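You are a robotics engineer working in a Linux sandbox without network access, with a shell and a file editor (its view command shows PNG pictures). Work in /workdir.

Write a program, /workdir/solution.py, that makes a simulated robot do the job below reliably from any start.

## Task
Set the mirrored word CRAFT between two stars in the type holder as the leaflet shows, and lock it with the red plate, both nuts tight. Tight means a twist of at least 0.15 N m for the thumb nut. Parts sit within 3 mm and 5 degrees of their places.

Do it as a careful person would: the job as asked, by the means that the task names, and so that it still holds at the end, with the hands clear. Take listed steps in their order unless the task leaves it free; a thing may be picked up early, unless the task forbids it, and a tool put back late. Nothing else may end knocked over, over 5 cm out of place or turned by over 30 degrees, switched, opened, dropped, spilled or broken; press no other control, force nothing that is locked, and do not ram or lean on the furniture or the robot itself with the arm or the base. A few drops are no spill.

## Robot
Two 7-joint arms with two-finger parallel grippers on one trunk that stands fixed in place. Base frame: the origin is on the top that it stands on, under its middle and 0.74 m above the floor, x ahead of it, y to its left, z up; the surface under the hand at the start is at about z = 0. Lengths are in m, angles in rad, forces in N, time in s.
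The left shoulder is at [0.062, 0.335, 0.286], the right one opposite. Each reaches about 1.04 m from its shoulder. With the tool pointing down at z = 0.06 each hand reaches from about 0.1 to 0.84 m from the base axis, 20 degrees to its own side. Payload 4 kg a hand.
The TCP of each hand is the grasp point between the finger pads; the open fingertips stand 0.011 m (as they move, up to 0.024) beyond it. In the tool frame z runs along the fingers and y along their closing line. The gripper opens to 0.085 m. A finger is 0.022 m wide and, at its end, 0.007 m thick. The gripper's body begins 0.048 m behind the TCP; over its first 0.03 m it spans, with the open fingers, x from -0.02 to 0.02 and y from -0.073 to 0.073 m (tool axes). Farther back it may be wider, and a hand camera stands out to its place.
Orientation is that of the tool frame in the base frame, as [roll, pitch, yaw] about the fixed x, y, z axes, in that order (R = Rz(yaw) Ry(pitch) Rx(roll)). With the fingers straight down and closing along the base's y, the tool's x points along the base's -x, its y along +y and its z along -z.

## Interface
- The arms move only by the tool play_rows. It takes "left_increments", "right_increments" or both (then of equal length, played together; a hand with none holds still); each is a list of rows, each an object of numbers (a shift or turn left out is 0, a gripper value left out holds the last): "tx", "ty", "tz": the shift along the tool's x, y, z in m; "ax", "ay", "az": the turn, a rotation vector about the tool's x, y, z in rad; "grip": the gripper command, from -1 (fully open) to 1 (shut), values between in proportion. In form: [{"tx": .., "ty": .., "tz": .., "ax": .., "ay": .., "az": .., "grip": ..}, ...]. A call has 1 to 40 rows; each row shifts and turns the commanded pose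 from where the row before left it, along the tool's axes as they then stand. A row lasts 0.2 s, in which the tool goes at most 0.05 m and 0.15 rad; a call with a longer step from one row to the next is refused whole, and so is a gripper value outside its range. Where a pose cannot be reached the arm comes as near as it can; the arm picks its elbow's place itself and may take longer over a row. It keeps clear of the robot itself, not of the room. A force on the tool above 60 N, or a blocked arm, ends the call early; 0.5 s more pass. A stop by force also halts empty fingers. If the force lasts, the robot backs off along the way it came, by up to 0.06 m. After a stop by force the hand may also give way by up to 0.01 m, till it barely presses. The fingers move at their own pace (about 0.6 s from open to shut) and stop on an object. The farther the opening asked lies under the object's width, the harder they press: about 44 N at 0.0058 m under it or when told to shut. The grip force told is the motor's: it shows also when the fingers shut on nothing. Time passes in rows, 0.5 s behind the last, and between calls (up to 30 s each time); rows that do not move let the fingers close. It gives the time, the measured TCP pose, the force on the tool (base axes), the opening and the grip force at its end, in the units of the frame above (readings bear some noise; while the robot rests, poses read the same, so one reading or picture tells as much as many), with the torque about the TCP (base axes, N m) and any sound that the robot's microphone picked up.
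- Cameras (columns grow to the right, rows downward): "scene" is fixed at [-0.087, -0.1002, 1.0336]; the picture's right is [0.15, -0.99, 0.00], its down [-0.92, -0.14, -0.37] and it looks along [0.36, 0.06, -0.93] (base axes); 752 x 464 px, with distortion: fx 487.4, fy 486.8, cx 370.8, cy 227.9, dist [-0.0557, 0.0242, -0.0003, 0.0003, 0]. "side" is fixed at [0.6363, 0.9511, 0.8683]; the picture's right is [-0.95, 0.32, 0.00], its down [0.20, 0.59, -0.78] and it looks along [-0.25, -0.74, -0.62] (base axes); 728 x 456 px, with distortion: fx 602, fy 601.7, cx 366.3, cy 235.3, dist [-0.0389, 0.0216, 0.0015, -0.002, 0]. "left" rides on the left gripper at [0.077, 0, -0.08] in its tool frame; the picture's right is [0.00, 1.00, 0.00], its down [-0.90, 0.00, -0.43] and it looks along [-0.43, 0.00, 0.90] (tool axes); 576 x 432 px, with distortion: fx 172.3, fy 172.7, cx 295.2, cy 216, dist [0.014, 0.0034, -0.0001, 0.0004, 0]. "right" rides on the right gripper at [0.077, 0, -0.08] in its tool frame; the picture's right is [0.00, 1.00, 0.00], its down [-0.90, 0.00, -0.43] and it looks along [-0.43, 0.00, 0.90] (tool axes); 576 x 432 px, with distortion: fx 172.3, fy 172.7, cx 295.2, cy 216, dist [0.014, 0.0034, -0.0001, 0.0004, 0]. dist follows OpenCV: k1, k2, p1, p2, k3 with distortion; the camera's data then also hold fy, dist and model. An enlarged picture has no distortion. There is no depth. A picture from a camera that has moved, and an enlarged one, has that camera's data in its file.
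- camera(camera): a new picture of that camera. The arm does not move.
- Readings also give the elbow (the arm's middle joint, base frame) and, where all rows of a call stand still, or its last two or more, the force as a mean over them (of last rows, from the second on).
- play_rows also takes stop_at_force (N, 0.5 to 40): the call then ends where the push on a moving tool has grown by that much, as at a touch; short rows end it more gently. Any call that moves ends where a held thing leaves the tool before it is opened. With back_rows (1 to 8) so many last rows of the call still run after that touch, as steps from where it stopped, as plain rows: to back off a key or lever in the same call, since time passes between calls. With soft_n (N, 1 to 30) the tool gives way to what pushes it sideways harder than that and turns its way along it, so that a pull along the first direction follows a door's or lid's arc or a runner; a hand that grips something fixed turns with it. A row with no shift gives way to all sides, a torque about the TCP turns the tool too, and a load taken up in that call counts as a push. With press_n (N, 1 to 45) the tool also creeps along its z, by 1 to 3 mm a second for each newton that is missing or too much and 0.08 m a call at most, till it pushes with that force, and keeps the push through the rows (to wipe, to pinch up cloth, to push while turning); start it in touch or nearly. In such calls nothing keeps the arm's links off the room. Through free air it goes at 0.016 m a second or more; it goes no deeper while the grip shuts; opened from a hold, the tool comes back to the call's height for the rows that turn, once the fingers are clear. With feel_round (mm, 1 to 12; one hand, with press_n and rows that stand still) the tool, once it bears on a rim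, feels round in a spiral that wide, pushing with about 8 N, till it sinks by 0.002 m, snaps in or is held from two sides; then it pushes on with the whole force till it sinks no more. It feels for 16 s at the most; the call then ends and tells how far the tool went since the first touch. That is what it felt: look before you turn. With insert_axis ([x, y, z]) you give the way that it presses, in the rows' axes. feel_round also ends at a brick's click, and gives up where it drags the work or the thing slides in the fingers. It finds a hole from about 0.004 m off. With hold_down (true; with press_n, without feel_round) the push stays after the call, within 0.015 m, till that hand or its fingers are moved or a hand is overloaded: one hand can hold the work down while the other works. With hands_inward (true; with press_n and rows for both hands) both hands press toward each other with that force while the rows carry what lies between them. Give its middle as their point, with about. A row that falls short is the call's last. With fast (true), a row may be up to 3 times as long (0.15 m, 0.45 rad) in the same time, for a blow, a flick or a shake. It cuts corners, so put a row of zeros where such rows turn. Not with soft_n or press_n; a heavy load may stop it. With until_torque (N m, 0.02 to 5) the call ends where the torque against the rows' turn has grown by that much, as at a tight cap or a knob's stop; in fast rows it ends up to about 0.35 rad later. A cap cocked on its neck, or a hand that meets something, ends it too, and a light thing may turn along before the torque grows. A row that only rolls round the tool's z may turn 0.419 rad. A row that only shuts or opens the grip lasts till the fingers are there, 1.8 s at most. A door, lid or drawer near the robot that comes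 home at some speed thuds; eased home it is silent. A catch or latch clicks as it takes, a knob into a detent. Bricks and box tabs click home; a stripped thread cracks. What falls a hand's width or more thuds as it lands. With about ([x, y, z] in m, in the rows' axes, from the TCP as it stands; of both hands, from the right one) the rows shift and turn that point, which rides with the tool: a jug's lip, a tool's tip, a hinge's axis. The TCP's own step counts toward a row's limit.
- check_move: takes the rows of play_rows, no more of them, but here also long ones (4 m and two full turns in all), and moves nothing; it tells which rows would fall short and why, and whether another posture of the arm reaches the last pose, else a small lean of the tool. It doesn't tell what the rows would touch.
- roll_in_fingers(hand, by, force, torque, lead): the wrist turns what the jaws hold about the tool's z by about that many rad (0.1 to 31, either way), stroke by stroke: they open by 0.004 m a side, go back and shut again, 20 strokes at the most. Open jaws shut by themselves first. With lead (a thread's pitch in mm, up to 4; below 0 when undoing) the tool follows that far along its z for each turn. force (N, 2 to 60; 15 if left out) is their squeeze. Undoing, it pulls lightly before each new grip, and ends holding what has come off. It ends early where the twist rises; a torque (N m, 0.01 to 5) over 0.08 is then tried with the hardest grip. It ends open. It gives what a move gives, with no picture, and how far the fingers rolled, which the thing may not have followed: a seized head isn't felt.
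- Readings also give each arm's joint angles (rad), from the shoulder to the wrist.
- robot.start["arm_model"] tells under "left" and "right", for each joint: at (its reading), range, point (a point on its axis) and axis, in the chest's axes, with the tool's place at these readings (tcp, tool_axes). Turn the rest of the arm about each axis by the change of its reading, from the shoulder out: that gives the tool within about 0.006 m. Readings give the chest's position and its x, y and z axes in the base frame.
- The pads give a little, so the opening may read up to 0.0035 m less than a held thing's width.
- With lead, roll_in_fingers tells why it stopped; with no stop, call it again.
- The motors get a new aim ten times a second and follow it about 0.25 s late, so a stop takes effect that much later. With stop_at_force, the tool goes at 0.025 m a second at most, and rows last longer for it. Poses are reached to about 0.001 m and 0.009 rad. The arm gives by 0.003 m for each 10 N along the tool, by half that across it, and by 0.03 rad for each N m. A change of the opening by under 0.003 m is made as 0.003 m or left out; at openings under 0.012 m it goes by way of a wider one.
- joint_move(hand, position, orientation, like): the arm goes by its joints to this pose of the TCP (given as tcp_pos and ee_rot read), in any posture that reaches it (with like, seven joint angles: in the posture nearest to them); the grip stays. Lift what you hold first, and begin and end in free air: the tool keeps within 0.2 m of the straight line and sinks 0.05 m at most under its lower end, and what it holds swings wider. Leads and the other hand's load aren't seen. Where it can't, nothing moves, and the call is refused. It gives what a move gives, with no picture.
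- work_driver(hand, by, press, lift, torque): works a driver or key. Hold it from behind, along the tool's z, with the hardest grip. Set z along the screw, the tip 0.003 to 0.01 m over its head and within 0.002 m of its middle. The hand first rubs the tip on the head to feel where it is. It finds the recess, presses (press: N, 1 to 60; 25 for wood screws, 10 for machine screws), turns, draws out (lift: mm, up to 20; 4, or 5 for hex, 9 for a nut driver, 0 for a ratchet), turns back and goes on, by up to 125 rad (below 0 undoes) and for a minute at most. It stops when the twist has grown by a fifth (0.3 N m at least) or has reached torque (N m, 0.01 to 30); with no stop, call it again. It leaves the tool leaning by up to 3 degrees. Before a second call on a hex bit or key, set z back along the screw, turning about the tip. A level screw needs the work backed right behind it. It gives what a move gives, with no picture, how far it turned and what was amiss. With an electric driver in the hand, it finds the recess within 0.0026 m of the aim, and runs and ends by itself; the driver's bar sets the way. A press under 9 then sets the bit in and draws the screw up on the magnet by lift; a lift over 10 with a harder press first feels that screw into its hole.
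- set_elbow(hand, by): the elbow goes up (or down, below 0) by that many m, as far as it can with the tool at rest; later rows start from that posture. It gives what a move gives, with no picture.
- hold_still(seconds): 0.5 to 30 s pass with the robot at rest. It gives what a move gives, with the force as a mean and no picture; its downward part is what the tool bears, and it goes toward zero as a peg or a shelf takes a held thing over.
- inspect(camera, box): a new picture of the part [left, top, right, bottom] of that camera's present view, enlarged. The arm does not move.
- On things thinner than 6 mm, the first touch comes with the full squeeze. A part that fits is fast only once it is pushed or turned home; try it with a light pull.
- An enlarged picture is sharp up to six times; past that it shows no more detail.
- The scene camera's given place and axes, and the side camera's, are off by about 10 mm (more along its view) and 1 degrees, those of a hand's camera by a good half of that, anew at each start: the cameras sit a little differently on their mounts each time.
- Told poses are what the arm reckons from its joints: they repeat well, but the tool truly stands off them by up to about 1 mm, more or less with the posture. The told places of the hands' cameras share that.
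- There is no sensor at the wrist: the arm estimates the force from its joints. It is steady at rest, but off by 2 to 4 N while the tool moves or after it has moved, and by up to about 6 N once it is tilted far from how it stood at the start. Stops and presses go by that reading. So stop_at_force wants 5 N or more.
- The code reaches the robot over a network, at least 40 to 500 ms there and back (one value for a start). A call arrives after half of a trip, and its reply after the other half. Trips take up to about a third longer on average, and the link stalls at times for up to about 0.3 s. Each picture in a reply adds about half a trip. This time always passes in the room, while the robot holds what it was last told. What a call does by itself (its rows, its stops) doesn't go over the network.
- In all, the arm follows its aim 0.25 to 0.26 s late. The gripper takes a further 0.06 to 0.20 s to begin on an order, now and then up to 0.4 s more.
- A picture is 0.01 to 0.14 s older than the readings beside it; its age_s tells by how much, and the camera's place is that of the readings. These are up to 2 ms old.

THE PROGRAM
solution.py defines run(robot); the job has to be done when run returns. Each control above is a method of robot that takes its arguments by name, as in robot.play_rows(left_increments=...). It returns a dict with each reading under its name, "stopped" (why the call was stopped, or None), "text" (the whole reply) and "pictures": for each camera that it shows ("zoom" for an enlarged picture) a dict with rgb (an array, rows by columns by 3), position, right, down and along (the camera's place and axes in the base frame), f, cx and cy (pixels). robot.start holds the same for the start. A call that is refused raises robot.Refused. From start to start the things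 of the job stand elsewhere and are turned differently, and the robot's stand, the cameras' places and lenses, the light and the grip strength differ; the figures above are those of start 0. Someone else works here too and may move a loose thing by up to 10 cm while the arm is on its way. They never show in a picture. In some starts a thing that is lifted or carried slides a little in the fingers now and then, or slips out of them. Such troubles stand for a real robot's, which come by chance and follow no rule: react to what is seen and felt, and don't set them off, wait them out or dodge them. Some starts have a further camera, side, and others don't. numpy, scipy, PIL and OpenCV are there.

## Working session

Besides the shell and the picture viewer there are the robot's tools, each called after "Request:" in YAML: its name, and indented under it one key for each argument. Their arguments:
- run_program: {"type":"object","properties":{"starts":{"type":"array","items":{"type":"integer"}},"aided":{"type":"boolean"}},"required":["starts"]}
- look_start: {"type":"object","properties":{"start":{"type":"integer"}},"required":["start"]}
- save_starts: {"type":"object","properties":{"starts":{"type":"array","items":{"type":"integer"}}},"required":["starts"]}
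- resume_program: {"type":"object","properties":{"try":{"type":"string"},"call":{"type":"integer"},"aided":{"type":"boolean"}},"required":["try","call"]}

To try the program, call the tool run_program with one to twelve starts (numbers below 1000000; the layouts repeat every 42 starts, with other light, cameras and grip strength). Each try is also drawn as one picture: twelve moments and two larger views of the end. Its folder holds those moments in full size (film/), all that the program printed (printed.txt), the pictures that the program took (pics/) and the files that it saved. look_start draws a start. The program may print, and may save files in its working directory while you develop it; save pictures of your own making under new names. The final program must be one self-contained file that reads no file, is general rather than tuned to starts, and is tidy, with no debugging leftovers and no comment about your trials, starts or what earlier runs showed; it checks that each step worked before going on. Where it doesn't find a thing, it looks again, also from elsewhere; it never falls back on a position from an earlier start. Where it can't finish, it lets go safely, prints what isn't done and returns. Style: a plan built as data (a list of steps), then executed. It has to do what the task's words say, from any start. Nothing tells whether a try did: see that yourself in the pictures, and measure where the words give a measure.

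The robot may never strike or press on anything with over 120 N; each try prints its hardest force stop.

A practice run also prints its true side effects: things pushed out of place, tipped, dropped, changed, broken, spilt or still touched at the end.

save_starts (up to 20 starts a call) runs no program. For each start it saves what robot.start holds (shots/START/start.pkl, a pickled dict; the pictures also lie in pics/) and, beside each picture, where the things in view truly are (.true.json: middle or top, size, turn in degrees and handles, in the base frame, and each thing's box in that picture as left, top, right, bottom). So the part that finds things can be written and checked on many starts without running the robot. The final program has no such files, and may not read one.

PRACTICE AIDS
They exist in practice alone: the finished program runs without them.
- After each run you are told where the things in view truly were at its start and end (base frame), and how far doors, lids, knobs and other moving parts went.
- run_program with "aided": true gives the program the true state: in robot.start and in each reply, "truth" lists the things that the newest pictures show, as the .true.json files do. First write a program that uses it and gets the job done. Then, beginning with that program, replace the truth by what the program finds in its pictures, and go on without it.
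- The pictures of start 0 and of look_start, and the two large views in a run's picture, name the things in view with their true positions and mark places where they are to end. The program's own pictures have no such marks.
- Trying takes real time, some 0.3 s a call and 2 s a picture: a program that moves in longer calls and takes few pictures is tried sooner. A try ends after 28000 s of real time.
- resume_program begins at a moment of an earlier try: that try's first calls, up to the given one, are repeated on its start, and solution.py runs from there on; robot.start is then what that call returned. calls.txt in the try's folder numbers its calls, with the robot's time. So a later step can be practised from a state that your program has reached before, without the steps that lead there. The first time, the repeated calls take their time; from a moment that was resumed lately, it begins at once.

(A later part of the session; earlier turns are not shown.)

```bash
cd /workdir/dev; wc -l p*.py; cat p0_models.py
```

```text
  251 p0_models.py
  225 p1_vision.py
  266 p2_arm.py
  317 p3_cell.py
  423 p4_job.py
    8 pm.py
 1490 total
"""Set the mirrored word CRAFT between two stars in the type holder and lock it with plate and nuts.

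The job is the list of steps in PLAN at the end of this file.  Things are found by matching their
look in the pictures, and are then measured by fitting their edges in enlarged hand-camera pictures.
Poses are 4 x 4 matrices in the base frame; lengths are in m, except in the models, which are in mm.
"""
from copy import copy
from dataclasses import dataclass, field, replace
from itertools import product

import cv2
import numpy as np
from scipy.spatial.transform import Rotation

MM = 0.001
WORD = "*CRAFT*"


# ---------------------------------------------------------------- poses

def shift(x=0.0, y=0.0, z=0.0):
    pose = np.eye(4)
    pose[:3, 3] = x, y, z
    return pose


def turn(x=0.0, y=0.0, z=0.0):
    pose = np.eye(4)
    pose[:3, :3] = Rotation.from_rotvec([x, y, z]).as_matrix()
    return pose


def nudge(step):
    """The pose given by three shifts and a rotation vector."""
    return shift(*step[:3]) @ turn(*step[3:6])


def step_between(a, b):
    """The shifts and the rotation vector, in a's axes, that lead from a to b."""
    change = inverse(a) @ b
    return np.r_[change[:3, 3], Rotation.from_matrix(change[:3, :3]).as_rotvec()]


def inverse(pose):
    return np.linalg.inv(pose)


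def carry(pose, points):
    return np.asarray(points) @ pose[:3, :3].T + pose[:3, 3]


def heading(pose):
    """The turn of a pose about the vertical, read from its y axis, which a tilt leaves level."""
    return np.arctan2(-pose[0, 1], pose[1, 1])


def upright(pose, z):
    """The pose laid flat at height z."""
    return shift(pose[0, 3], pose[1, 3], z) @ turn(z=heading(pose))


def apart(a, b):
    """The level distance between two poses."""
    return np.hypot(*(a[:2, 3] - b[:2, 3]))


def wrap(angle):
    return (angle + np.pi) % (2 * np.pi) - np.pi


# ---------------------------------------------------------------- what the things are like (mm)

TABLE, BROWN, GOLD, RED = (186, 176, 154), (90, 64, 22), (215, 180, 85), (145, 35, 27)
STEEL, SHADE, WOOD, BLACK = (168, 165, 158), (135, 133, 128), (128, 92, 68), (36, 36, 38)
LIGHTNESS, REDNESS, YELLOWNESS = np.array([(0.33, 0.34, 0.33), (2, -2, 0), (1, 1, -2)])     # of log R, G and B
PLAIN, COLOURFUL = (LIGHTNESS, REDNESS, YELLOWNESS), (LIGHTNESS, 1.5 * REDNESS, 1.5 * YELLOWNESS)
GILT = (0.5 * LIGHTNESS, 0.2 * REDNESS, LIGHTNESS + 0.7 * YELLOWNESS)      # gold stands out from brown and table
ALWAYS, FACING, AVERTED = 0, 1, -1      # when an edge shows, by how the face under it is turned to the camera

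GLYPHS = {      # outlines as they stand mirrored on the blocks, holes after the outer line
    "*": [[(r * np.sin(k * np.pi / 5), r * np.cos(k * np.pi / 5)) for k, r in enumerate((6.63, 2.99) * 5)]],
    "C": [[(-1.23, 8.98), (-4.1, 7.97), (-6.16, 6.1), (-3.82, 3.5), (-2.29, 4.91), (-0.82, 5.4), (0.67, 5.24),
           (2.03, 4.44), (3.18, 2.95), (3.8, 1.03), (3.8, -1.03), (3.18, -2.95), (2.03, -4.44), (0.67, -5.24),
           (-0.82, -5.4), (-2.29, -4.91), (-3.82, -3.5), (-6.16, -6.1), (-4.1, -7.97), (-1.23, -8.98),
           (1.78, -8.66), (4.39, -7.14), (6.33, -4.65), (7.33, -1.6), (7.33, 1.6), (6.33, 4.65), (4.39, 7.14),
           (1.78, 8.66)]],
    "R": [[(7.93, 9.11), (-0.92, 9.0), (-2.31, 8.83), (-3.62, 8.41), (-4.82, 7.72), (-5.86, 6.76), (-6.58, 5.62),
           (-7.0, 4.29), (-7.03, 2.86), (-6.64, 1.49), (-5.92, 0.33), (-4.85, -0.72), (-3.05, -1.69),
           (-7.87, -9.11), (-3.71, -9.11), (0.95, -1.97), (4.41, -1.97), (4.41, -9.11), (7.93, -9.11)],
          [(-3.5, 3.82), (-3.17, 4.45), (-2.55, 4.99), (-1.48, 5.45), (4.41, 5.45), (4.41, 1.55), (-1.47, 1.55),
           (-2.66, 2.07), (-3.21, 2.64), (-3.47, 3.14)]],
    "A": [[(-2.06, 9.08), (-9.39, -9.08), (-5.6, -9.08), (-4.1, -5.35), (4.1, -5.35), (5.6, -9.08), (9.39, -9.08),
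           (2.06, 9.08)], [(0, 4.87), (2.7, -1.85), (-2.7, -1.85)]],
    "F": [[(-7.05, 9.03), (-7.05, 5.5), (3.34, 5.5), (3.34, 1.36), (-3.88, 1.36), (-3.88, -2.15), (3.34, -2.15),
           (3.34, -9.03), (6.85, -9.03), (6.85, 9.03)]],
    "T": [[(-7.6, 9.05), (-7.6, 5.5), (-1.78, 5.5), (-1.78, -9.05), (1.78, -9.05), (1.78, 5.5), (7.6, 5.5),
           (7.6, 9.05)]],
    "K": [[(-8.75, 9.08), (2.19, 0), (-8.75, -9.08), (-3.28, -9.08), (4.74, -2.4), (4.74, -9.08), (8.23, -9.08),
           (8.23, 9.08), (4.74, 9.08), (4.74, 2.4), (-3.28, 9.08)]],
    "L": [[(6.06, 9.05), (2.57, 9.05), (2.57, -5.49), (-6.1, -5.49), (-6.1, -9.05), (6.06, -9.05)]],
}
BLOCK_WIDTH = {"*": 16, "C": 19, "R": 20, "A": 22, "F": 17, "T": 18, "K": 21, "L": 15}
BLOCK_BODY, BLOCK_FOOT, FOOT_TOP, BODY_TOP, GLYPH_TOP = 22, 30, 8, 26.7, 28
ROUNDING = 1.05         # the radius of a block's edges
SLOT_LENGTH, SLOT_WIDTH, SLOT_FLOOR, HOLDER_TOP = 132, 31.4, 12, 20
SLOT_ROOM = 130         # the length that the slot has below its mouth
STUD_X, STUD_TOP, THREAD_TOP, PITCH = 102, 38, 32, 1.0
PLATE_WIDTH, PLATE_THICK, REST_TOP, PLATE_TOP = 44, 6, 12, 26
NUT_WIDTH, NUT_HOLE, NUT_TOP = 24, 6.6, 12
LEAFLET_SLOPE = np.radians(60)


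def rectangle(length, width, x=0, y=0):
    return np.array([(-1, -1), (1, -1), (1, 1), (-1, 1)]) * (length / 2, width / 2) + (x, y)


def circle(diameter, x=0, y=0, corners=20):
    angles = np.arange(corners) * 2 * np.pi / corners
    return np.c_[np.cos(angles), np.sin(angles)] * diameter / 2 + (x, y)


def stroke(start, end, width):
    start, end = np.array(start, float), np.array(end, float)
    side = (end - start)[::-1] * (-1, 1) * width / 2 / np.linalg.norm(end - start)
    return np.array([start - side, end - side, end + side, start + side])


def rim(corners, z, contrast=(0, 0, 0), shows=ALWAYS, piece=3.0, hole=False, radius=0.0):
    """Cut an outline into pieces, one row each: middle, half span, outward normal, contrast, when it shows, radius.

    The contrast is the colour of the material less that of what lies beside it, or zero if that varies.
    A rounded edge is given by its axis and its radius.
    """
    corners = np.array(corners, float)
    following = np.roll(corners, -1, 0)
    clockwise = np.sum(corners[:, 0] * following[:, 1] - corners[:, 1] * following[:, 0]) < 0
    outward = -1 if clockwise != hole else 1
    contrast = np.array(contrast) / max(np.linalg.norm(contrast), 1)
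    rows = []
    for a, b in zip(corners, following):
        length = np.linalg.norm(b - a)
        count = max(1, round(length / piece))
        normal = outward * np.array([b[1] - a[1], a[0] - b[0], 0]) / length
        for k in range(count):
            middle, span = a + (b - a) * (k + 0.5) / count, (b - a) * 0.35 / count
            rows.append([*np.r_[middle, z, span, 0] * MM, *normal, *contrast, shows, radius * MM])
    return np.array(rows)


def moved(edges, pose):
    """Pieces of edge, given in the frame in which their thing has this pose."""
    return np.c_[carry(pose, edges[:, :3]), edges[:, 3:6] @ pose[:3, :3].T, edges[:, 6:9] @ pose[:3, :3].T, edges[:, 9:]]


@dataclass
class Solid:
    """A box with rounded edges: the pose of its middle, the half sizes of its core, the radius round that."""
    pose: np.ndarray
    half: np.ndarray
    radius: float = 0.0

    def at(self, pose):
        return Solid(pose @ self.pose, self.half, self.radius)

    def corners(self):
        return carry(self.pose, np.array(list(product((-1, 1), repeat=3))) * (self.half + self.radius))

    def distance(self, points):
        beyond = np.abs((points - self.pose[:3, 3]) @ self.pose[:3, :3]) - self.half
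        return np.linalg.norm(np.maximum(beyond, 0), axis=-1) + np.minimum(beyond.max(-1), 0) - self.radius


def cuboid(xs, ys, zs, radius=0):
    """The solid that spans these ranges (mm)."""
    low, high = np.array([xs, ys, zs], float).T * MM
    return Solid(shift(*(low + high) / 2), np.abs(high - low) / 2 - radius * MM, radius * MM)


@dataclass(eq=False)
class Model:
    """A kind of thing, in a frame at the middle of its underside."""
    name: str
    window: tuple           # middle x, height, length and width of the plane patch in which its look is given
    paint: list             # layers of (outlines, colour) on the table's colour
    solids: list = field(default_factory=list)
    edges: np.ndarray = None
    repeat: float = 2 * np.pi       # the turn after which it looks the same again
    slope: float = 0.0
    mix: tuple = PLAIN              # the tones by which it is told


def block_model(glyph):
    width = BLOCK_WIDTH[glyph]
    dark = np.subtract(BROWN, TABLE)
    edges = [rim(line, z, np.subtract(GOLD, BROWN), shows, hole=k > 0) for k, line in enumerate(GLYPHS[glyph])
             for z, shows in ((GLYPH_TOP, AVERTED), (BODY_TOP, FACING))]
    edges += [rim(rectangle(width - 2 * ROUNDING, depth - 2 * ROUNDING), z, dark, shows, 5, radius=ROUNDING)
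              for depth, z, shows in ((BLOCK_BODY, BODY_TOP - ROUNDING, AVERTED), (BLOCK_FOOT, ROUNDING, FACING))]
    across = (-width / 2, width / 2)
    return Model(glyph, (0, GLYPH_TOP, width - 2, BLOCK_BODY - 2),
                 [([rectangle(width + 1, BLOCK_FOOT)], BROWN), (GLYPHS[glyph], GOLD)],
                 [cuboid(across, (-BLOCK_BODY / 2, BLOCK_BODY / 2), (0, GLYPH_TOP)),
                  cuboid(across, (-BLOCK_FOOT / 2, BLOCK_FOOT / 2), (0, FOOT_TOP))], np.vstack(edges), mix=GILT)


BLOCKS = {glyph: block_model(glyph) for glyph in GLYPHS}
SPOT = Model(
    "small thing", (0, 18, 48, 48), [([circle(29)], BROWN), ([circle(14)], (140, 108, 48))],
    [cuboid((-15, 15), (-15, 15), (0, 30))], repeat=0)
HOLDER = Model(
    "holder", (60, HOLDER_TOP, 384, 84),
    [([rectangle(248, 68), rectangle(126, 30, 184)], (160, 153, 136)), ([rectangle(236, 56)], STEEL),
     ([rectangle(36, 6, 135)], STEEL), ([rectangle(SLOT_LENGTH, SLOT_WIDTH)], SHADE),
     ([rectangle(SLOT_LENGTH - 4, SLOT_WIDTH - 4)], STEEL), ([rectangle(92, 20, 193)], WOOD)],
    [cuboid((-118, 118), (-28, 28), (0, HOLDER_TOP)), cuboid((118, 241), (-11, 11), (0, 22)),
     *(cuboid((x - 3, x + 3), (-3, 3), (0, STUD_TOP)) for x in (-STUD_X, STUD_X))],
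    np.vstack([rim(rectangle(235.6, 55.9), HOLDER_TOP, piece=8),
               rim(rectangle(SLOT_LENGTH, SLOT_WIDTH), HOLDER_TOP, (1, 1, 1), FACING, 8, hole=True)]),
    mix=COLOURFUL)
PLATE_LINES = [rectangle(232, PLATE_WIDTH), rectangle(SLOT_LENGTH, 23.5)]
PLATE = Model(
    "plate", (0, PLATE_THICK, 260, 72), [(PLATE_LINES, RED)],
    [cuboid((-116, 116), (-PLATE_WIDTH / 2, PLATE_WIDTH / 2), (0, PLATE_THICK))],
    np.vstack([rim(line, z, (1, -2, -1), shows, 8, hole=k > 0) for k, line in enumerate(PLATE_LINES)
               for z, shows in ((PLATE_THICK, AVERTED), (0, FACING))]), repeat=np.pi)
REST = Model(
    "plate rest", (0, REST_TOP, 184, 64), [],
    [cuboid((-92, 92), (-10, 10), (0, REST_TOP)), *(cuboid((x - 7, x + 7), (-32, 32), (0, REST_TOP)) for x in (-85, 85))])
NUT = Model(
    "nut", (0, 6, 44, 44), [([circle(27)], BLACK)], [cuboid((-12, 12), (-12, 12), (0, NUT_TOP))],
    np.vstack([rim(circle(NUT_WIDTH), NUT_TOP, (-1, -1, -1), AVERTED, 4),
               rim(circle(NUT_WIDTH), 0, (-1, -1, -1), FACING, 4),
               rim(circle(NUT_HOLE, corners=10), NUT_TOP, (1, 1, 1), hole=True)]),
    repeat=0)
LEAFLET = Model(
    "leaflet", (0, 132, 412, 292),
    [([rectangle(430, 310)], (215, 210, 198)),
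     ([stroke((-196, 134), (8, 134), 17), stroke((70, -22), (198, -22), 13), stroke((-38, 113), (64, 113), 10),
       stroke((-194, 46), (-113, 31), 21)], (140, 137, 128)),
     ([stroke((-49, 38), (50, 20), 23), stroke((75, 39), (157, 25), 16), stroke((165, 24), (197, 20), 8),
       stroke((-106, -106), (-75, -111), 8)], (172, 166, 150)),
     ([stroke((-195, -90), (-115, -104), 22)], (170, 135, 118)),
     ([stroke((77, 54), (156, 41), 14), stroke((-26, 38), (27, 32), 9)], (150, 70, 65)),
     ([stroke((-60, -74), (20, -88), 20), stroke((73, -88), (155, -88), 19)], (95, 52, 44)),
     ([stroke((-105, 29), (-74, 25), 8), stroke((-26, 49), (28, 41), 13), stroke((29, -91), (60, -94), 8),
       stroke((163, -88), (197, -88), 8)], (80, 62, 44)),
     ([rectangle(9, 20, x, y) for x, y in ((-194, 105), (-58, 104), (76, 105), (-194, -26))], (85, 83, 78)),
     ([circle(24, -83, -27)], (52, 52, 50))],
    [Solid(shift(z=0.132) @ turn(x=LEAFLET_SLOPE), np.array([0.21, 0.153, 0.004])),
     cuboid((-210, 210), (-76, 117), (0, 10)), cuboid((-210, 210), (20, 90), (0, 160))], slope=LEAFLET_SLOPE)
WALL = cuboid((-2000, 2000), (190, 1000), (0, 2000))        # behind the leaflet, in the leaflet's frame
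```

```bash
cd /workdir/dev; cat p1_vision.py
```

```text
# ---------------------------------------------------------------- seeing

class View:
    """A picture with the pose of its camera."""

    def __init__(self, picture, correction=np.eye(4)):
        told = shift(*picture["position"])
        axes = np.array([picture["right"], picture["down"], picture["along"]]).T
        told[:3, :3] = Rotation.from_matrix(axes).as_matrix()
        self.told, self.pose = told, told @ correction
        self.focus = np.array([picture["f"], picture.get("fy", picture["f"])])
        self.centre = np.array([picture["cx"], picture["cy"]])
        self.lens = picture.get("dist", np.zeros(5))
        self.rgb = np.asarray(picture["rgb"], np.float32)
        self.clear = np.ones(self.rgb.shape[:2], np.uint8)

    def without(self, solids):
        """The same view with what these solids hide left out of account."""
        view = copy(self)
        view.clear = self.clear.copy()
        for corners in (solid.corners() for solid in solids):
            if self.depth(corners).min() > 0.004:
                cv2.fillConvexPoly(view.clear, cv2.convexHull(self.pixels(corners).astype(np.int32)), 0)
        return view

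    def within(self, inside):
        """The same view, but only where it shows places on the table that pass the test."""
        view = copy(self)
        flat = (np.dstack(np.indices(self.clear.shape)[::-1]) - self.centre) / self.focus
        rays = np.dstack([flat, np.ones(self.clear.shape)]) @ self.pose[:3, :3].T
        view.clear = self.clear * inside(self.pose[:3, 3] + rays * self.pose[2, 3] / np.maximum(-rays[..., 2:], 0.001))
        return view

    def depth(self, points):
        return (points - self.pose[:3, 3]) @ self.pose[:3, 2]

    def pixels(self, points, pose=None):
        pose = self.pose if pose is None else pose
        local = (points - pose[:3, 3]) @ pose[:3, :3]
        flat = local[..., :2] / np.maximum(local[..., 2:], 0.001)
        square = np.minimum((flat * flat).sum(-1, keepdims=True), 5.0)
        return flat * (1 + square * (self.lens[0] + square * self.lens[1])) * self.focus + self.centre

    def read(self, image, pixels):
        """The image's values at a grid of pixels, and which of them are in plain view."""
        pixels = np.clip(pixels, -9, 9999).astype(np.float32)
        values = cv2.remap(image, pixels, None, cv2.INTER_LINEAR, borderMode=cv2.BORDER_REPLICATE)
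        return values, cv2.remap(self.clear, pixels, None, cv2.INTER_NEAREST) > 0

    def shows(self, points):
        """Which of the points are in plain view."""
        return self.read(self.rgb, self.pixels(np.atleast_2d(points))[None])[1][0]

    def paleness(self, points):
        """How far from brown the picture is at these points."""
        red, _, blue = self.read(self.rgb, self.pixels(points)[None])[0][0].T
        return np.mean(blue / (red + 1))

    def smoothed(self, model, size, point):
        """The picture's tones with no detail finer than the given size at that point."""
        pixels = size * self.focus[0] / np.linalg.norm(point - self.pose[:3, 3])
        return cv2.GaussianBlur(tones(self.rgb, model.mix), (0, 0), max(0.4 * pixels, 0.3))


def tones(rgb, mix):
    """Mixtures of the colours on a log scale, so that exposure and colour cast only add a constant."""
    return np.log(np.asarray(rgb, np.float32) + 15) @ np.float32(mix).T


def pattern(model, cell):
    """The model's look in tones, on a grid of the given cell size."""
    middle, _, length, width = model.window
    size = np.round(np.array([length, width]) * MM / cell).astype(int)
    canvas = np.full((size[1] * 4, size[0] * 4, 3), TABLE, np.uint8)
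    for outlines, colour in model.paint:
        lines = [(np.array(line) - (middle, 0)) * 4 * MM / cell + size * 2 - 0.5 for line in outlines]
        cv2.fillPoly(canvas, [np.round(line * 16).astype(np.int32) for line in lines], colour, cv2.LINE_AA, 4)
    look = cv2.resize(cv2.GaussianBlur(tones(canvas, model.mix), (0, 0), 1.5), tuple(size), interpolation=cv2.INTER_AREA)
    return look - look.mean((0, 1))


def likeness(view, image, model, look, pose, reach, cell):
    """How like the model the picture is (at most 1) when it is shifted from the pose by up to reach.

    Gives a grid of scores and the grid of the places that they are for.
    """
    middle = pose @ shift(model.window[0] * MM, 0, model.window[1] * MM)
    plane = middle @ turn(x=model.slope)
    counts = look.shape[1::-1] + 2 * np.ceil(np.ones(2) * reach / cell).astype(int)
    along, across = ((np.arange(n) - (n - 1) / 2) * cell for n in counts)
    grid = plane[:3, 3] + along[None, :, None] * plane[:3, 0] + across[:, None, None] * plane[:3, 1]
    patch, seen = view.read(image, view.pixels(grid))
    seen = seen.astype(np.float32)
    patch = (patch - patch.mean((0, 1))) * seen[..., None]
    rows, columns = look.shape[:2]

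    def window_sums(values):
        table = cv2.integral(values, sdepth=cv2.CV_64F)
        return table[rows:, columns:] - table[rows:, :-columns] - table[:-rows, columns:] + table[:-rows, :-columns]

    def weighed_by(weights):
        return cv2.matchTemplate(seen, np.ascontiguousarray(weights), cv2.TM_CCORR)

    count = np.maximum(window_sums(seen), 1)
    patch_sum, look_sum = window_sums(patch), np.dstack([weighed_by(look[..., k]) for k in range(3)])
    common = cv2.matchTemplate(patch, look, cv2.TM_CCORR) - (patch_sum * look_sum).sum(-1) / count
    patch_spread = window_sums((patch * patch).sum(-1)) - (patch_sum * patch_sum).sum(-1) / count
    look_spread = weighed_by((look * look).sum(-1)) - (look_sum * look_sum).sum(-1) / count
    scores = 2 * common / (patch_spread + np.maximum(look_spread, 0.7 * (look * look).sum()))
    scores *= np.minimum(count / (0.8 * rows * columns), 1)
    places = (grid[:len(scores), :scores.shape[1]] + grid[rows - 1:, columns - 1:]) / 2
    if model.slope:
        rays = places - view.pose[:3, 3]
        places = places + rays * (middle[2, 3] - places[..., 2:]) / np.minimum(rays[..., 2:], -0.001)
    return scores, places - middle[:3, 3] + pose[:3, 3]


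def best_match(view, model, poses, reach, cell):
    """The score and the pose that suit the picture best when the model is shifted from any of the poses."""
    image, look = view.smoothed(model, cell, poses[len(poses) // 2][:3, 3]), pattern(model, cell)
    best = (-1.0, poses[0])
    for pose in poses:
        scores, places = likeness(view, image, model, look, pose, reach, cell)
        top = np.unravel_index(scores.argmax(), scores.shape)
        if scores[top] > best[0]:
            best = (scores[top], shift(*places[top] - pose[:3, 3]) @ pose)
    return best


def turned(pose, span, step):
    """The pose turned about its z in steps, over the given span in all."""
    count = max(1, round(span / step))
    return [pose @ turn(z=(k - count // 2) * step) for k in range(count)]


def search(view, model, near, reach, cell, span=None):
    """Match in a coarse and a fine pass; span limits the turns that are tried round that of near."""
    step = min(np.radians(10), 6 * cell / (model.window[2] * MM))
    _, pose = best_match(view, model, turned(near, span or model.repeat, step), reach, cell)
    return best_match(view, model, turned(pose, 1.75 * step if model.repeat else 0, step / 4), 3 * cell, cell / 2)


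def spots(view, model, near, reach, least):
    """The poses of all the places that look like a small round model, the best first."""
    cell = 0.003
    image = view.smoothed(model, cell, near[:3, 3])
    scores, places = likeness(view, image, model, pattern(model, cell), near, reach, cell)
    peaks = (scores >= cv2.dilate(scores, np.ones((13, 13), np.uint8))) & (scores > least)
    return [shift(*place) for place in places[peaks][np.argsort(-scores[peaks])]]


@dataclass
class Marks:
    """Where pieces of a model's edges were seen in a view."""
    view: View
    sought: np.ndarray      # the pieces that should have shown
    found: np.ndarray       # those that did
    pixels: np.ndarray
    normals: np.ndarray     # in the picture, scaled from pixels to m

    def misses(self, pose, camera=None):
        return ((self.view.pixels(carry(pose, self.found[:, :3]), camera) - self.pixels) * self.normals).sum(1)


def find_edges(view, edges, pose, span):
    """Seek each visible piece of edge within span of where the pose puts it."""
    middles, halves, outward = np.hsplit(moved(edges, pose)[:, :9], 3)
    facing = ((view.pose[:3, 3] - middles) * outward).sum(1)
    starts, ends = view.pixels(middles - halves), view.pixels(middles + halves)
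    centres, lines = (starts + ends) / 2, ends - starts
    normals = lines[:, ::-1] * (-1, 1) / np.maximum(np.linalg.norm(lines, axis=1, keepdims=True), 1e-6)
    normals *= np.sign(((view.pixels(middles + outward * MM) - centres) * normals).sum(1, keepdims=True))
    scale = view.focus[0] / np.maximum(view.depth(middles), 0.01)
    offsets = np.linspace(-1, 1, 41)
    extent = np.maximum(span * scale, 3.0)
    outlines = centres + normals * (edges[:, 13] * scale)[:, None]
    grid = (outlines[:, None, None] + lines[:, None, None] * np.linspace(-0.5, 0.5, 15)[None, None, :, None]
            + (normals * extent[:, None])[:, None, None] * offsets[None, :, None, None])
    colours, seen = view.read(cv2.GaussianBlur(view.rgb, (0, 0), 0.9), grid.reshape(len(edges), -1, 2))
    sought = seen.all(1) & (facing * edges[:, 12] >= 0)
    profiles = colours.reshape(len(edges), len(offsets), -1, 3).mean(2)
    fall = -np.gradient(profiles, axis=1) / (extent[:, None, None] * (offsets[1] - offsets[0]))
    any_contrast = np.hypot(fall.mean(2), 2 * (fall[..., 0] - fall[..., 2]))
    strength = np.where(edges[:, 9:12].any(1)[:, None], (fall * edges[:, None, 9:12]).sum(2), any_contrast)
    peaks = (strength[:, 1:-1] >= strength[:, :-2]) & (strength[:, 1:-1] > strength[:, 2:])
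    merit = np.where(peaks, strength[:, 1:-1] * (1 - 0.5 * offsets[1:-1] ** 2), 0)
    rows, top = np.arange(len(edges)), merit.argmax(1) + 1
    before, peak, after = (strength[rows, top + k] for k in (-1, 0, 1))
    offset = offsets[top] + (offsets[1] - offsets[0]) * (after - before) / np.maximum(4 * peak - 2 * before - 2 * after, 1e-6)
    good = sought & (merit.max(1) > max(0.8, 0.12 * np.median(merit.max(1))))
    pixels = centres + normals * (offset * extent)[:, None]
    return Marks(view, edges[sought], edges[good], pixels[good], (normals / scale[:, None])[good])


def least_misses(misses, spread, tolerance, change):
    """Robust least squares: improve the change, of about the given spread, that is to make the misses vanish."""
    slopes = np.array([(misses(change + probe * 0.01) - misses(change - probe * 0.01)) * 50
                       for probe in np.diag(spread)]).T
    scaled = change / np.maximum(spread, 1e-9)
    for _ in range(8):
        errors = misses(scaled * spread)
        weighted = slopes.T / (tolerance ** 2 + errors ** 2)
        scaled -= np.linalg.solve(weighted @ slopes + np.eye(len(spread)), weighted @ errors + scaled)
    return scaled * spread


def agreement(marks, misses):
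    """The share of the edges that lie within a pixel, or 0.3 mm, of where they should: the lesser of x and y."""
    close = [m.found[np.abs(miss) < np.maximum(np.linalg.norm(m.normals, axis=1), 0.0003)]
             for m, miss in zip(marks, misses)]
    agreeing, sought = ((np.vstack(pieces)[:, 6:8] ** 2).sum(0) for pieces in (close, [m.sought for m in marks]))
    return min(agreeing / np.maximum(sought, 5))


def fit(views, edges, pose, spread, span=0.002):
    """Refine a pose by its edges.  Gives the pose, the share of the edges that agree, and the marks."""
    prior, change = pose, np.zeros(6)
    for span in (span, span / 2, 0.0006):
        marks = [find_edges(view, edges, pose, span) for view in views]
        change = least_misses(lambda step: np.concatenate([m.misses(prior @ nudge(step)) for m in marks]),
                              np.array(spread), span / 4, change)
        pose = prior @ nudge(change)
    return pose, agreement(marks, [m.misses(pose) for m in marks]), marks
```

```bash
cd /workdir/dev; cat p2_arm.py
```

```text
# ---------------------------------------------------------------- moving

DOWN = turn(x=np.pi)
UPPER_ARM, FOREARM, WRIST_TO_TCP = 0.4208, 0.3143, 0.3095
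FULL_OPENING = 0.085
CAMERA = shift(0.077, 0, -0.0814) @ turn(y=np.radians(-25.5)) @ turn(z=np.pi / 2)      # in the tool frame
TRUNK = [cuboid((-48, 48), (-48, 48), (-50, 100), 45), cuboid((-100, 97), (-28, 28), (95, 122)),
         cuboid((-42, 2), (-20, 26), (0, 760), 20), cuboid((-130, 70), (-130, 130), (700, 900))]
TABLE_TOP = cuboid((-2000, 2000), (-2000, 2000), (-100, 0))


class Setback(Exception):
    """Something did not go as planned; the step may be tried afresh."""


def tool_pose(x, y, z, yaw, lean=0.0):
    """The fingers pointing down, the camera's side heading along yaw and raised by lean."""
    return shift(x, y, z) @ turn(z=yaw) @ turn(y=-lean) @ DOWN


def raised(pose, by):
    return shift(z=by) @ pose


def fingertip(opening):
    """How far the fingertips stand beyond the TCP."""
    return np.sqrt(0.0573 ** 2 - (opening / 2 - 0.0054) ** 2) - 0.0331


def rod(start, end, radius):
    along = end - start
    pose = shift(*(start + end) / 2)
    pose[:3, :3] = Rotation.align_vectors([along], [(0, 0, 1)])[0].as_matrix()
    return Solid(pose, np.array([0, 0, np.linalg.norm(along) / 2]), radius)


def gripper_solids(opening):
    """The parts of the gripper that its own camera sees, in the tool frame."""
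    inner, tip = opening / 2 / MM, fingertip(opening) / MM
    solids = [cuboid((-22, 22), (-40, 40), (-85, -55))]
    for side in (-1, 1):
        solids += [cuboid((-12, 12), (side * inner, side * (inner + 16)), (tip - 42, tip + 1)),
                   cuboid((-21, 21), (side * min(inner, 10 + inner / 2), side * (inner + 36)), (-85, tip - 37))]
    return solids


def hand_balls(opening):
    """Balls (x, y, z, radius) that cover fingers, gripper, camera and wrist, in the tool frame."""
    inner, tip = opening / 2 / MM, fingertip(opening) / MM
    balls = [(0, 0, -80, 44), (0, 0, -120, 44), (77, 0, -85, 27), (-45, 0, -95, 24), (55, 0, -135, 40),
             (0, 0, -170, 46), (0, 0, -215, 46), (0, 0, -260, 46), (0, 0, -310, 56)]
    for side in (-1, 1):
        balls += [(x, side * (inner + 4), tip - 4, 4.5) for x in (-7, 0, 7)]
        balls += [(0, side * (inner + 7), tip - 22, 12), (0, side * (inner + 12), tip - 52, 22)]
    return np.array(balls) * MM


def load_balls(solid):
    """Balls that cover a solid, in rows along its length."""
    radius = solid.half.min()
    ranges = [np.linspace(radius - half, half - radius, int(np.ceil(half / 0.012))) for half in solid.half]
    centres = carry(solid.pose, list(product(*ranges)))
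    return np.c_[centres, np.full(len(centres), radius)]


class Arm:
    """One arm with its gripper and camera.

    Ways are planned in postures: the wrist's distance and bearing from the shoulder, the height of
    the TCP, the tool's turn from that bearing, and its lean.
    """

    def __init__(self, cell, side):
        self.cell, self.side = cell, side
        self.outward = 1 if side == "left" else -1
        self.shoulder = np.array([0.06, 0.33 * self.outward, 0.286])
        self.column = rod(self.shoulder * (1, 1, 0), self.shoulder, 0.05)
        self.correction = np.eye(4)     # from the told pose of the camera to its true one
        self.calibrated = False
        self.aim = self.pose            # the commanded pose, which the tool follows in coarse steps
        self.load = None                # the thing in the fingers
        self.hold = None                # its pose in the tool frame

    def reading(self, name):
        return self.cell.readings[f"{self.side}_{name}"]

    @property
    def pose(self):
        pose = shift(*self.reading("tcp_pos"))
        pose[:3, :3] = Rotation.from_euler("xyz", self.reading("ee_rot")).as_matrix()
        return pose

    @property
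    def opening(self):
        return self.reading("grip_width")

    def solids(self, posture=None):
        """The arm as it stands, or would stand in a posture."""
        pose, elbow = self.pose, np.array(self.reading("elbow"))
        if posture is not None:
            (pose,), (elbow,), _ = self.chain(posture[None])
        wrist, palm, eye = carry(pose, [(0, 0, -WRIST_TO_TCP), (0, 0, -0.05), (0.065, 0, -0.1)])
        return [self.column, rod(self.shoulder, elbow, 0.06), rod(elbow, wrist, 0.055), rod(wrist, palm, 0.05),
                rod(palm, eye, 0.045), cuboid((-22, 22), (-75, 75), (-80, 24)).at(pose)]

    # -- reckoning

    def posture(self, pose):
        out = carry(pose, (0, 0, -WRIST_TO_TCP))[:2] - self.shoulder[:2]
        bearing = np.arctan2(out[1], out[0])
        return np.array([np.hypot(*out), bearing, pose[2, 3], wrap(heading(pose @ DOWN) - bearing),
                         np.arctan2(pose[2, 0], -pose[2, 2])])

    def chain(self, postures):
        """Tool poses, elbows and wrists for rows of postures, with the elbow up."""
        radius, bearing, height, spin, lean = postures.T
        poses = np.tile(np.eye(4), (len(postures), 1, 1))
        poses[:, :3, :3] = Rotation.from_euler("ZY", np.c_[bearing + spin, -lean]).as_matrix() @ DOWN[:3, :3]
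        out, up = np.c_[np.cos(bearing), np.sin(bearing), 0 * bearing], np.array([0, 0, 1])
        rise = height + WRIST_TO_TCP * np.cos(lean) - self.shoulder[2]
        wrists = self.shoulder + out * radius[:, None] + up * rise[:, None]
        poses[:, :3, 3] = wrists + WRIST_TO_TCP * poses[:, :3, 2]
        span = np.hypot(radius, rise)
        bend = (UPPER_ARM ** 2 + span ** 2 - FOREARM ** 2) / (2 * UPPER_ARM * span)
        slope = (np.arctan2(rise, radius) + np.arccos(np.clip(bend, -1, 1)))[:, None]
        return poses, self.shoulder + UPPER_ARM * (out * np.cos(slope) + up * np.sin(slope)), wrists

    def slack(self, postures, solids, balls):
        """For each posture: what is left of the arm's limits, and its distance from each solid."""
        poses, elbows, wrists = self.chain(postures)
        span = np.linalg.norm(wrists - self.shoulder, axis=1)
        forearm = np.einsum("nij,ni->nj", poses[:, :3, :3], wrists - elbows) / FOREARM     # in the tool frame
        roll = wrap(np.arctan2(forearm[:, 1], -forearm[:, 0] + 1e-9) - np.pi + postures[:, 3]) - postures[:, 3]
        elbow_out = ((elbows - self.shoulder) * (wrists - self.shoulder))[:, :2].sum(1) / postures[:, 0]
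        limits = np.c_[span - 0.255, 0.727 - span, forearm[:, 2] + 0.37, (0.98 - forearm[:, 2]) * 0.5,
                       (2.75 - np.abs(roll)) * 0.1, (2.6 - np.abs(postures[:, 1])) * 0.1, elbow_out - 0.06]
        hand = np.einsum("nij,bj->nbi", poses[:, :3, :3], balls[:, :3]) + poses[:, None, :3, 3]
        links = [elbows + share * (end - elbows) for end in (wrists, self.shoulder) for share in (0.15, 0.4, 0.65)]
        centres, radii = np.hstack([hand, np.stack(links, 1)]), np.r_[balls[:, 3], [0.05] * len(links)]
        return limits, np.array([(solid.distance(centres) - radii).min(1) for solid in solids]).T

    def balls(self, opening, load=None, hold=None):
        carried = [load_balls(load.model.solids[0].at(hold))] if load else []
        return np.vstack([hand_balls(opening), *carried])

    def strain(self, poses, obstacles, balls):
        """How awkward the worst of these poses is for the arm; infinite if one is out of the question."""
        solids, berths = zip(*obstacles)
        limits, gaps = self.slack(np.array([self.posture(pose) for pose in poses]), solids, balls)
        room = (gaps / berths).min()
        if limits.min() < 0 or room < 0.25:
            return np.inf
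        return 2 * max(0, 1 - room) + np.maximum(0, 1 - limits.min(0) / 0.06).sum()

    def ways(self, goal):
        """Free ways to the goal, the shortest first, each as finely spaced postures."""
        start, end = self.posture(self.pose), self.posture(goal)
        roll = self.reading("joint angles")[6] * self.outward
        start[3] = wrap(start[3] + roll) - roll
        solids, berths = zip(*self.cell.obstacles(self), (TABLE_TOP, 0.02))
        balls = self.balls(self.opening, self.load, self.hold)
        wanted = np.r_[np.zeros(7), berths]
        allowed = np.minimum(wanted, np.hstack(self.slack(np.array([start, end]), solids, balls)).min(0)) - 0.001
        low, high = np.minimum(start, end), np.maximum(start, end)
        low, high = low - (0.15, 0.4, 0, 0.8, 0.1), high + (0.15, 0.4, 0.3, 0.8, 0.1)
        random = np.random.default_rng(0)
        routes = [np.array([start, *random.uniform(low, high, (stops, 5)), end]) for stops in [0] + [1, 2] * 400]
        lengths = [np.linalg.norm(np.diff(route, axis=0) * (1, 0.5, 2, 0.12, 0.3), axis=1) for route in routes]
        for route, legs in sorted(zip(routes, lengths), key=lambda pair: pair[1].sum()):
            way = np.vstack([np.linspace(a, b, int(leg / 0.012) + 2) for a, b, leg in zip(route, route[1:], legs)])
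            if (np.hstack(self.slack(way, solids, balls)) >= allowed).all():
                yield way

    # -- moving

    def rows(self, poses):
        """The rows that lead through the poses."""
        steps = (step_between(a, b) for a, b in zip([self.aim, *poses], poses))
        return [dict(zip(("tx", "ty", "tz", "ax", "ay", "az"), map(float, step))) for step in steps]

    def call(self, control, aim=None, **arguments):
        """Use a control of the robot that is to end at the aim, and notice if the load has gone."""
        try:
            reply = getattr(self.cell.robot, control)(**arguments)
        except self.cell.robot.Refused as refusal:
            raise Setback(f"the robot refused {control}: {refusal}") from refusal
        self.cell.readings.update(reply)
        miss = np.ones(6) if aim is None or reply["stopped"] else step_between(aim, self.pose)
        self.aim = aim @ nudge(0.3 * miss) if (np.abs(miss) < (0.004,) * 3 + (0.03,) * 3).all() else self.pose
        if self.load:
            self.load.pose = self.pose @ self.hold
            if self.opening < 0.008:
                lost, self.load = self.load, None
                self.cell.forget(lost)
                raise Setback(f"the {lost.model.name} slipped out of the fingers")
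        return reply

    def play(self, poses, **options):
        """Go through poses that are a row apart; tells whether that was stopped."""
        parts = (poses[k:k + 40] for k in range(0, len(poses), 40))
        return any(self.call("play_rows", part[-1], **{f"{self.side}_increments": self.rows(part)}, **options)["stopped"]
                   for part in parts)

    def paced(self, way, goal):
        """Poses along a way, a row apart."""
        poses = self.chain(way)[0]
        shifts = np.linalg.norm(np.diff(poses[:, :3, 3], axis=0), axis=1)
        turns = np.hypot(np.diff(way[:, 1] + way[:, 3]), np.diff(way[:, 4]))
        effort = np.r_[0, np.cumsum(np.maximum(shifts / (0.022 if self.load else 0.045), turns / 0.125) + 1e-6)]
        marks = np.linspace(0, effort[-1], int(effort[-1]) + 2)[1:-1]
        postures = np.array([np.interp(marks, effort, column) for column in way.T]).T
        return [*(self.chain(postures)[0] if len(marks) else []), goal]

    def travel(self, goal):
        """Go to the goal through free air."""
        for way, _ in zip(self.ways(goal), range(4)):
            poses = self.paced(way, goal)
            sample = poses[::-max(2, len(poses) // 39 + 1)][::-1]
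            reply = self.cell.robot.check_move(**{f"{self.side}_increments": self.rows(sample)})
            if "fall short" not in reply["text"]:
                stopped = self.play(poses)
                miss = np.abs(step_between(self.pose, goal))
                if stopped or miss[:3].max() > 0.008 or miss[3:].max() > 0.05:
                    raise Setback(f"the {self.side} arm did not get where it was sent")
                return
        raise Setback(f"the {self.side} arm finds no free way")

    def straight(self, goal, pace=0.015, **options):
        """Go to the goal in a straight line, pace m a row; tells whether it was stopped."""
        start, step = self.aim, step_between(self.aim, goal)
        count = int(max(np.linalg.norm(step[:3]) / pace, np.linalg.norm(step[3:]) / 0.1)) + 1
        return self.play([start @ nudge(step * (k + 1) / count) for k in range(count)], **options)

    def settle(self, goal, tolerance):
        """Close in on the goal till it is met within the tolerances for the six parts of a step."""
        for _ in range(4):
            if (np.abs(step_between(self.pose, goal)) < tolerance).all():
                return
            self.straight(goal)

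    def grip(self, opening):
        command = float(np.clip(1 - 2 * opening / FULL_OPENING, -1, 1))
        self.call("play_rows", self.aim, **{f"{self.side}_increments": [{"grip": command}]})

    # -- looking

    def look(self, points=None, past_load=True):
        """A view from the hand, enlarged on the points if any are given; None if they are out of its sight."""
        if points is None:
            picture = self.cell.robot.camera(camera=self.side)["pictures"][self.side]
        else:
            lens = View(self.cell.robot.start["pictures"][self.side])
            size = np.array(lens.rgb.shape[1::-1])
            pixels = lens.pixels(points, self.pose @ CAMERA @ self.correction)
            low, high = np.clip(pixels.min(0), 0, size), np.clip(pixels.max(0), 0, size)
            if (high - low).min() < 2:
                return None
            box = np.ceil(size * max(1 / 6, *(high - low) / size))
            corner = np.clip(np.round((low + high - box) / 2), 0, size - box)
            picture = self.cell.robot.inspect(camera=self.side, box=[int(n) for n in (*corner, *corner + box)])
            picture = picture["pictures"]["zoom"]
        view = View(picture, self.correction).without(self.load.solids() if self.load and past_load else [])
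        return view.without(replace(solid, radius=0.001 if self.calibrated else 0.003).at(view.told @ inverse(CAMERA))
                            for solid in gripper_solids(self.opening))
```

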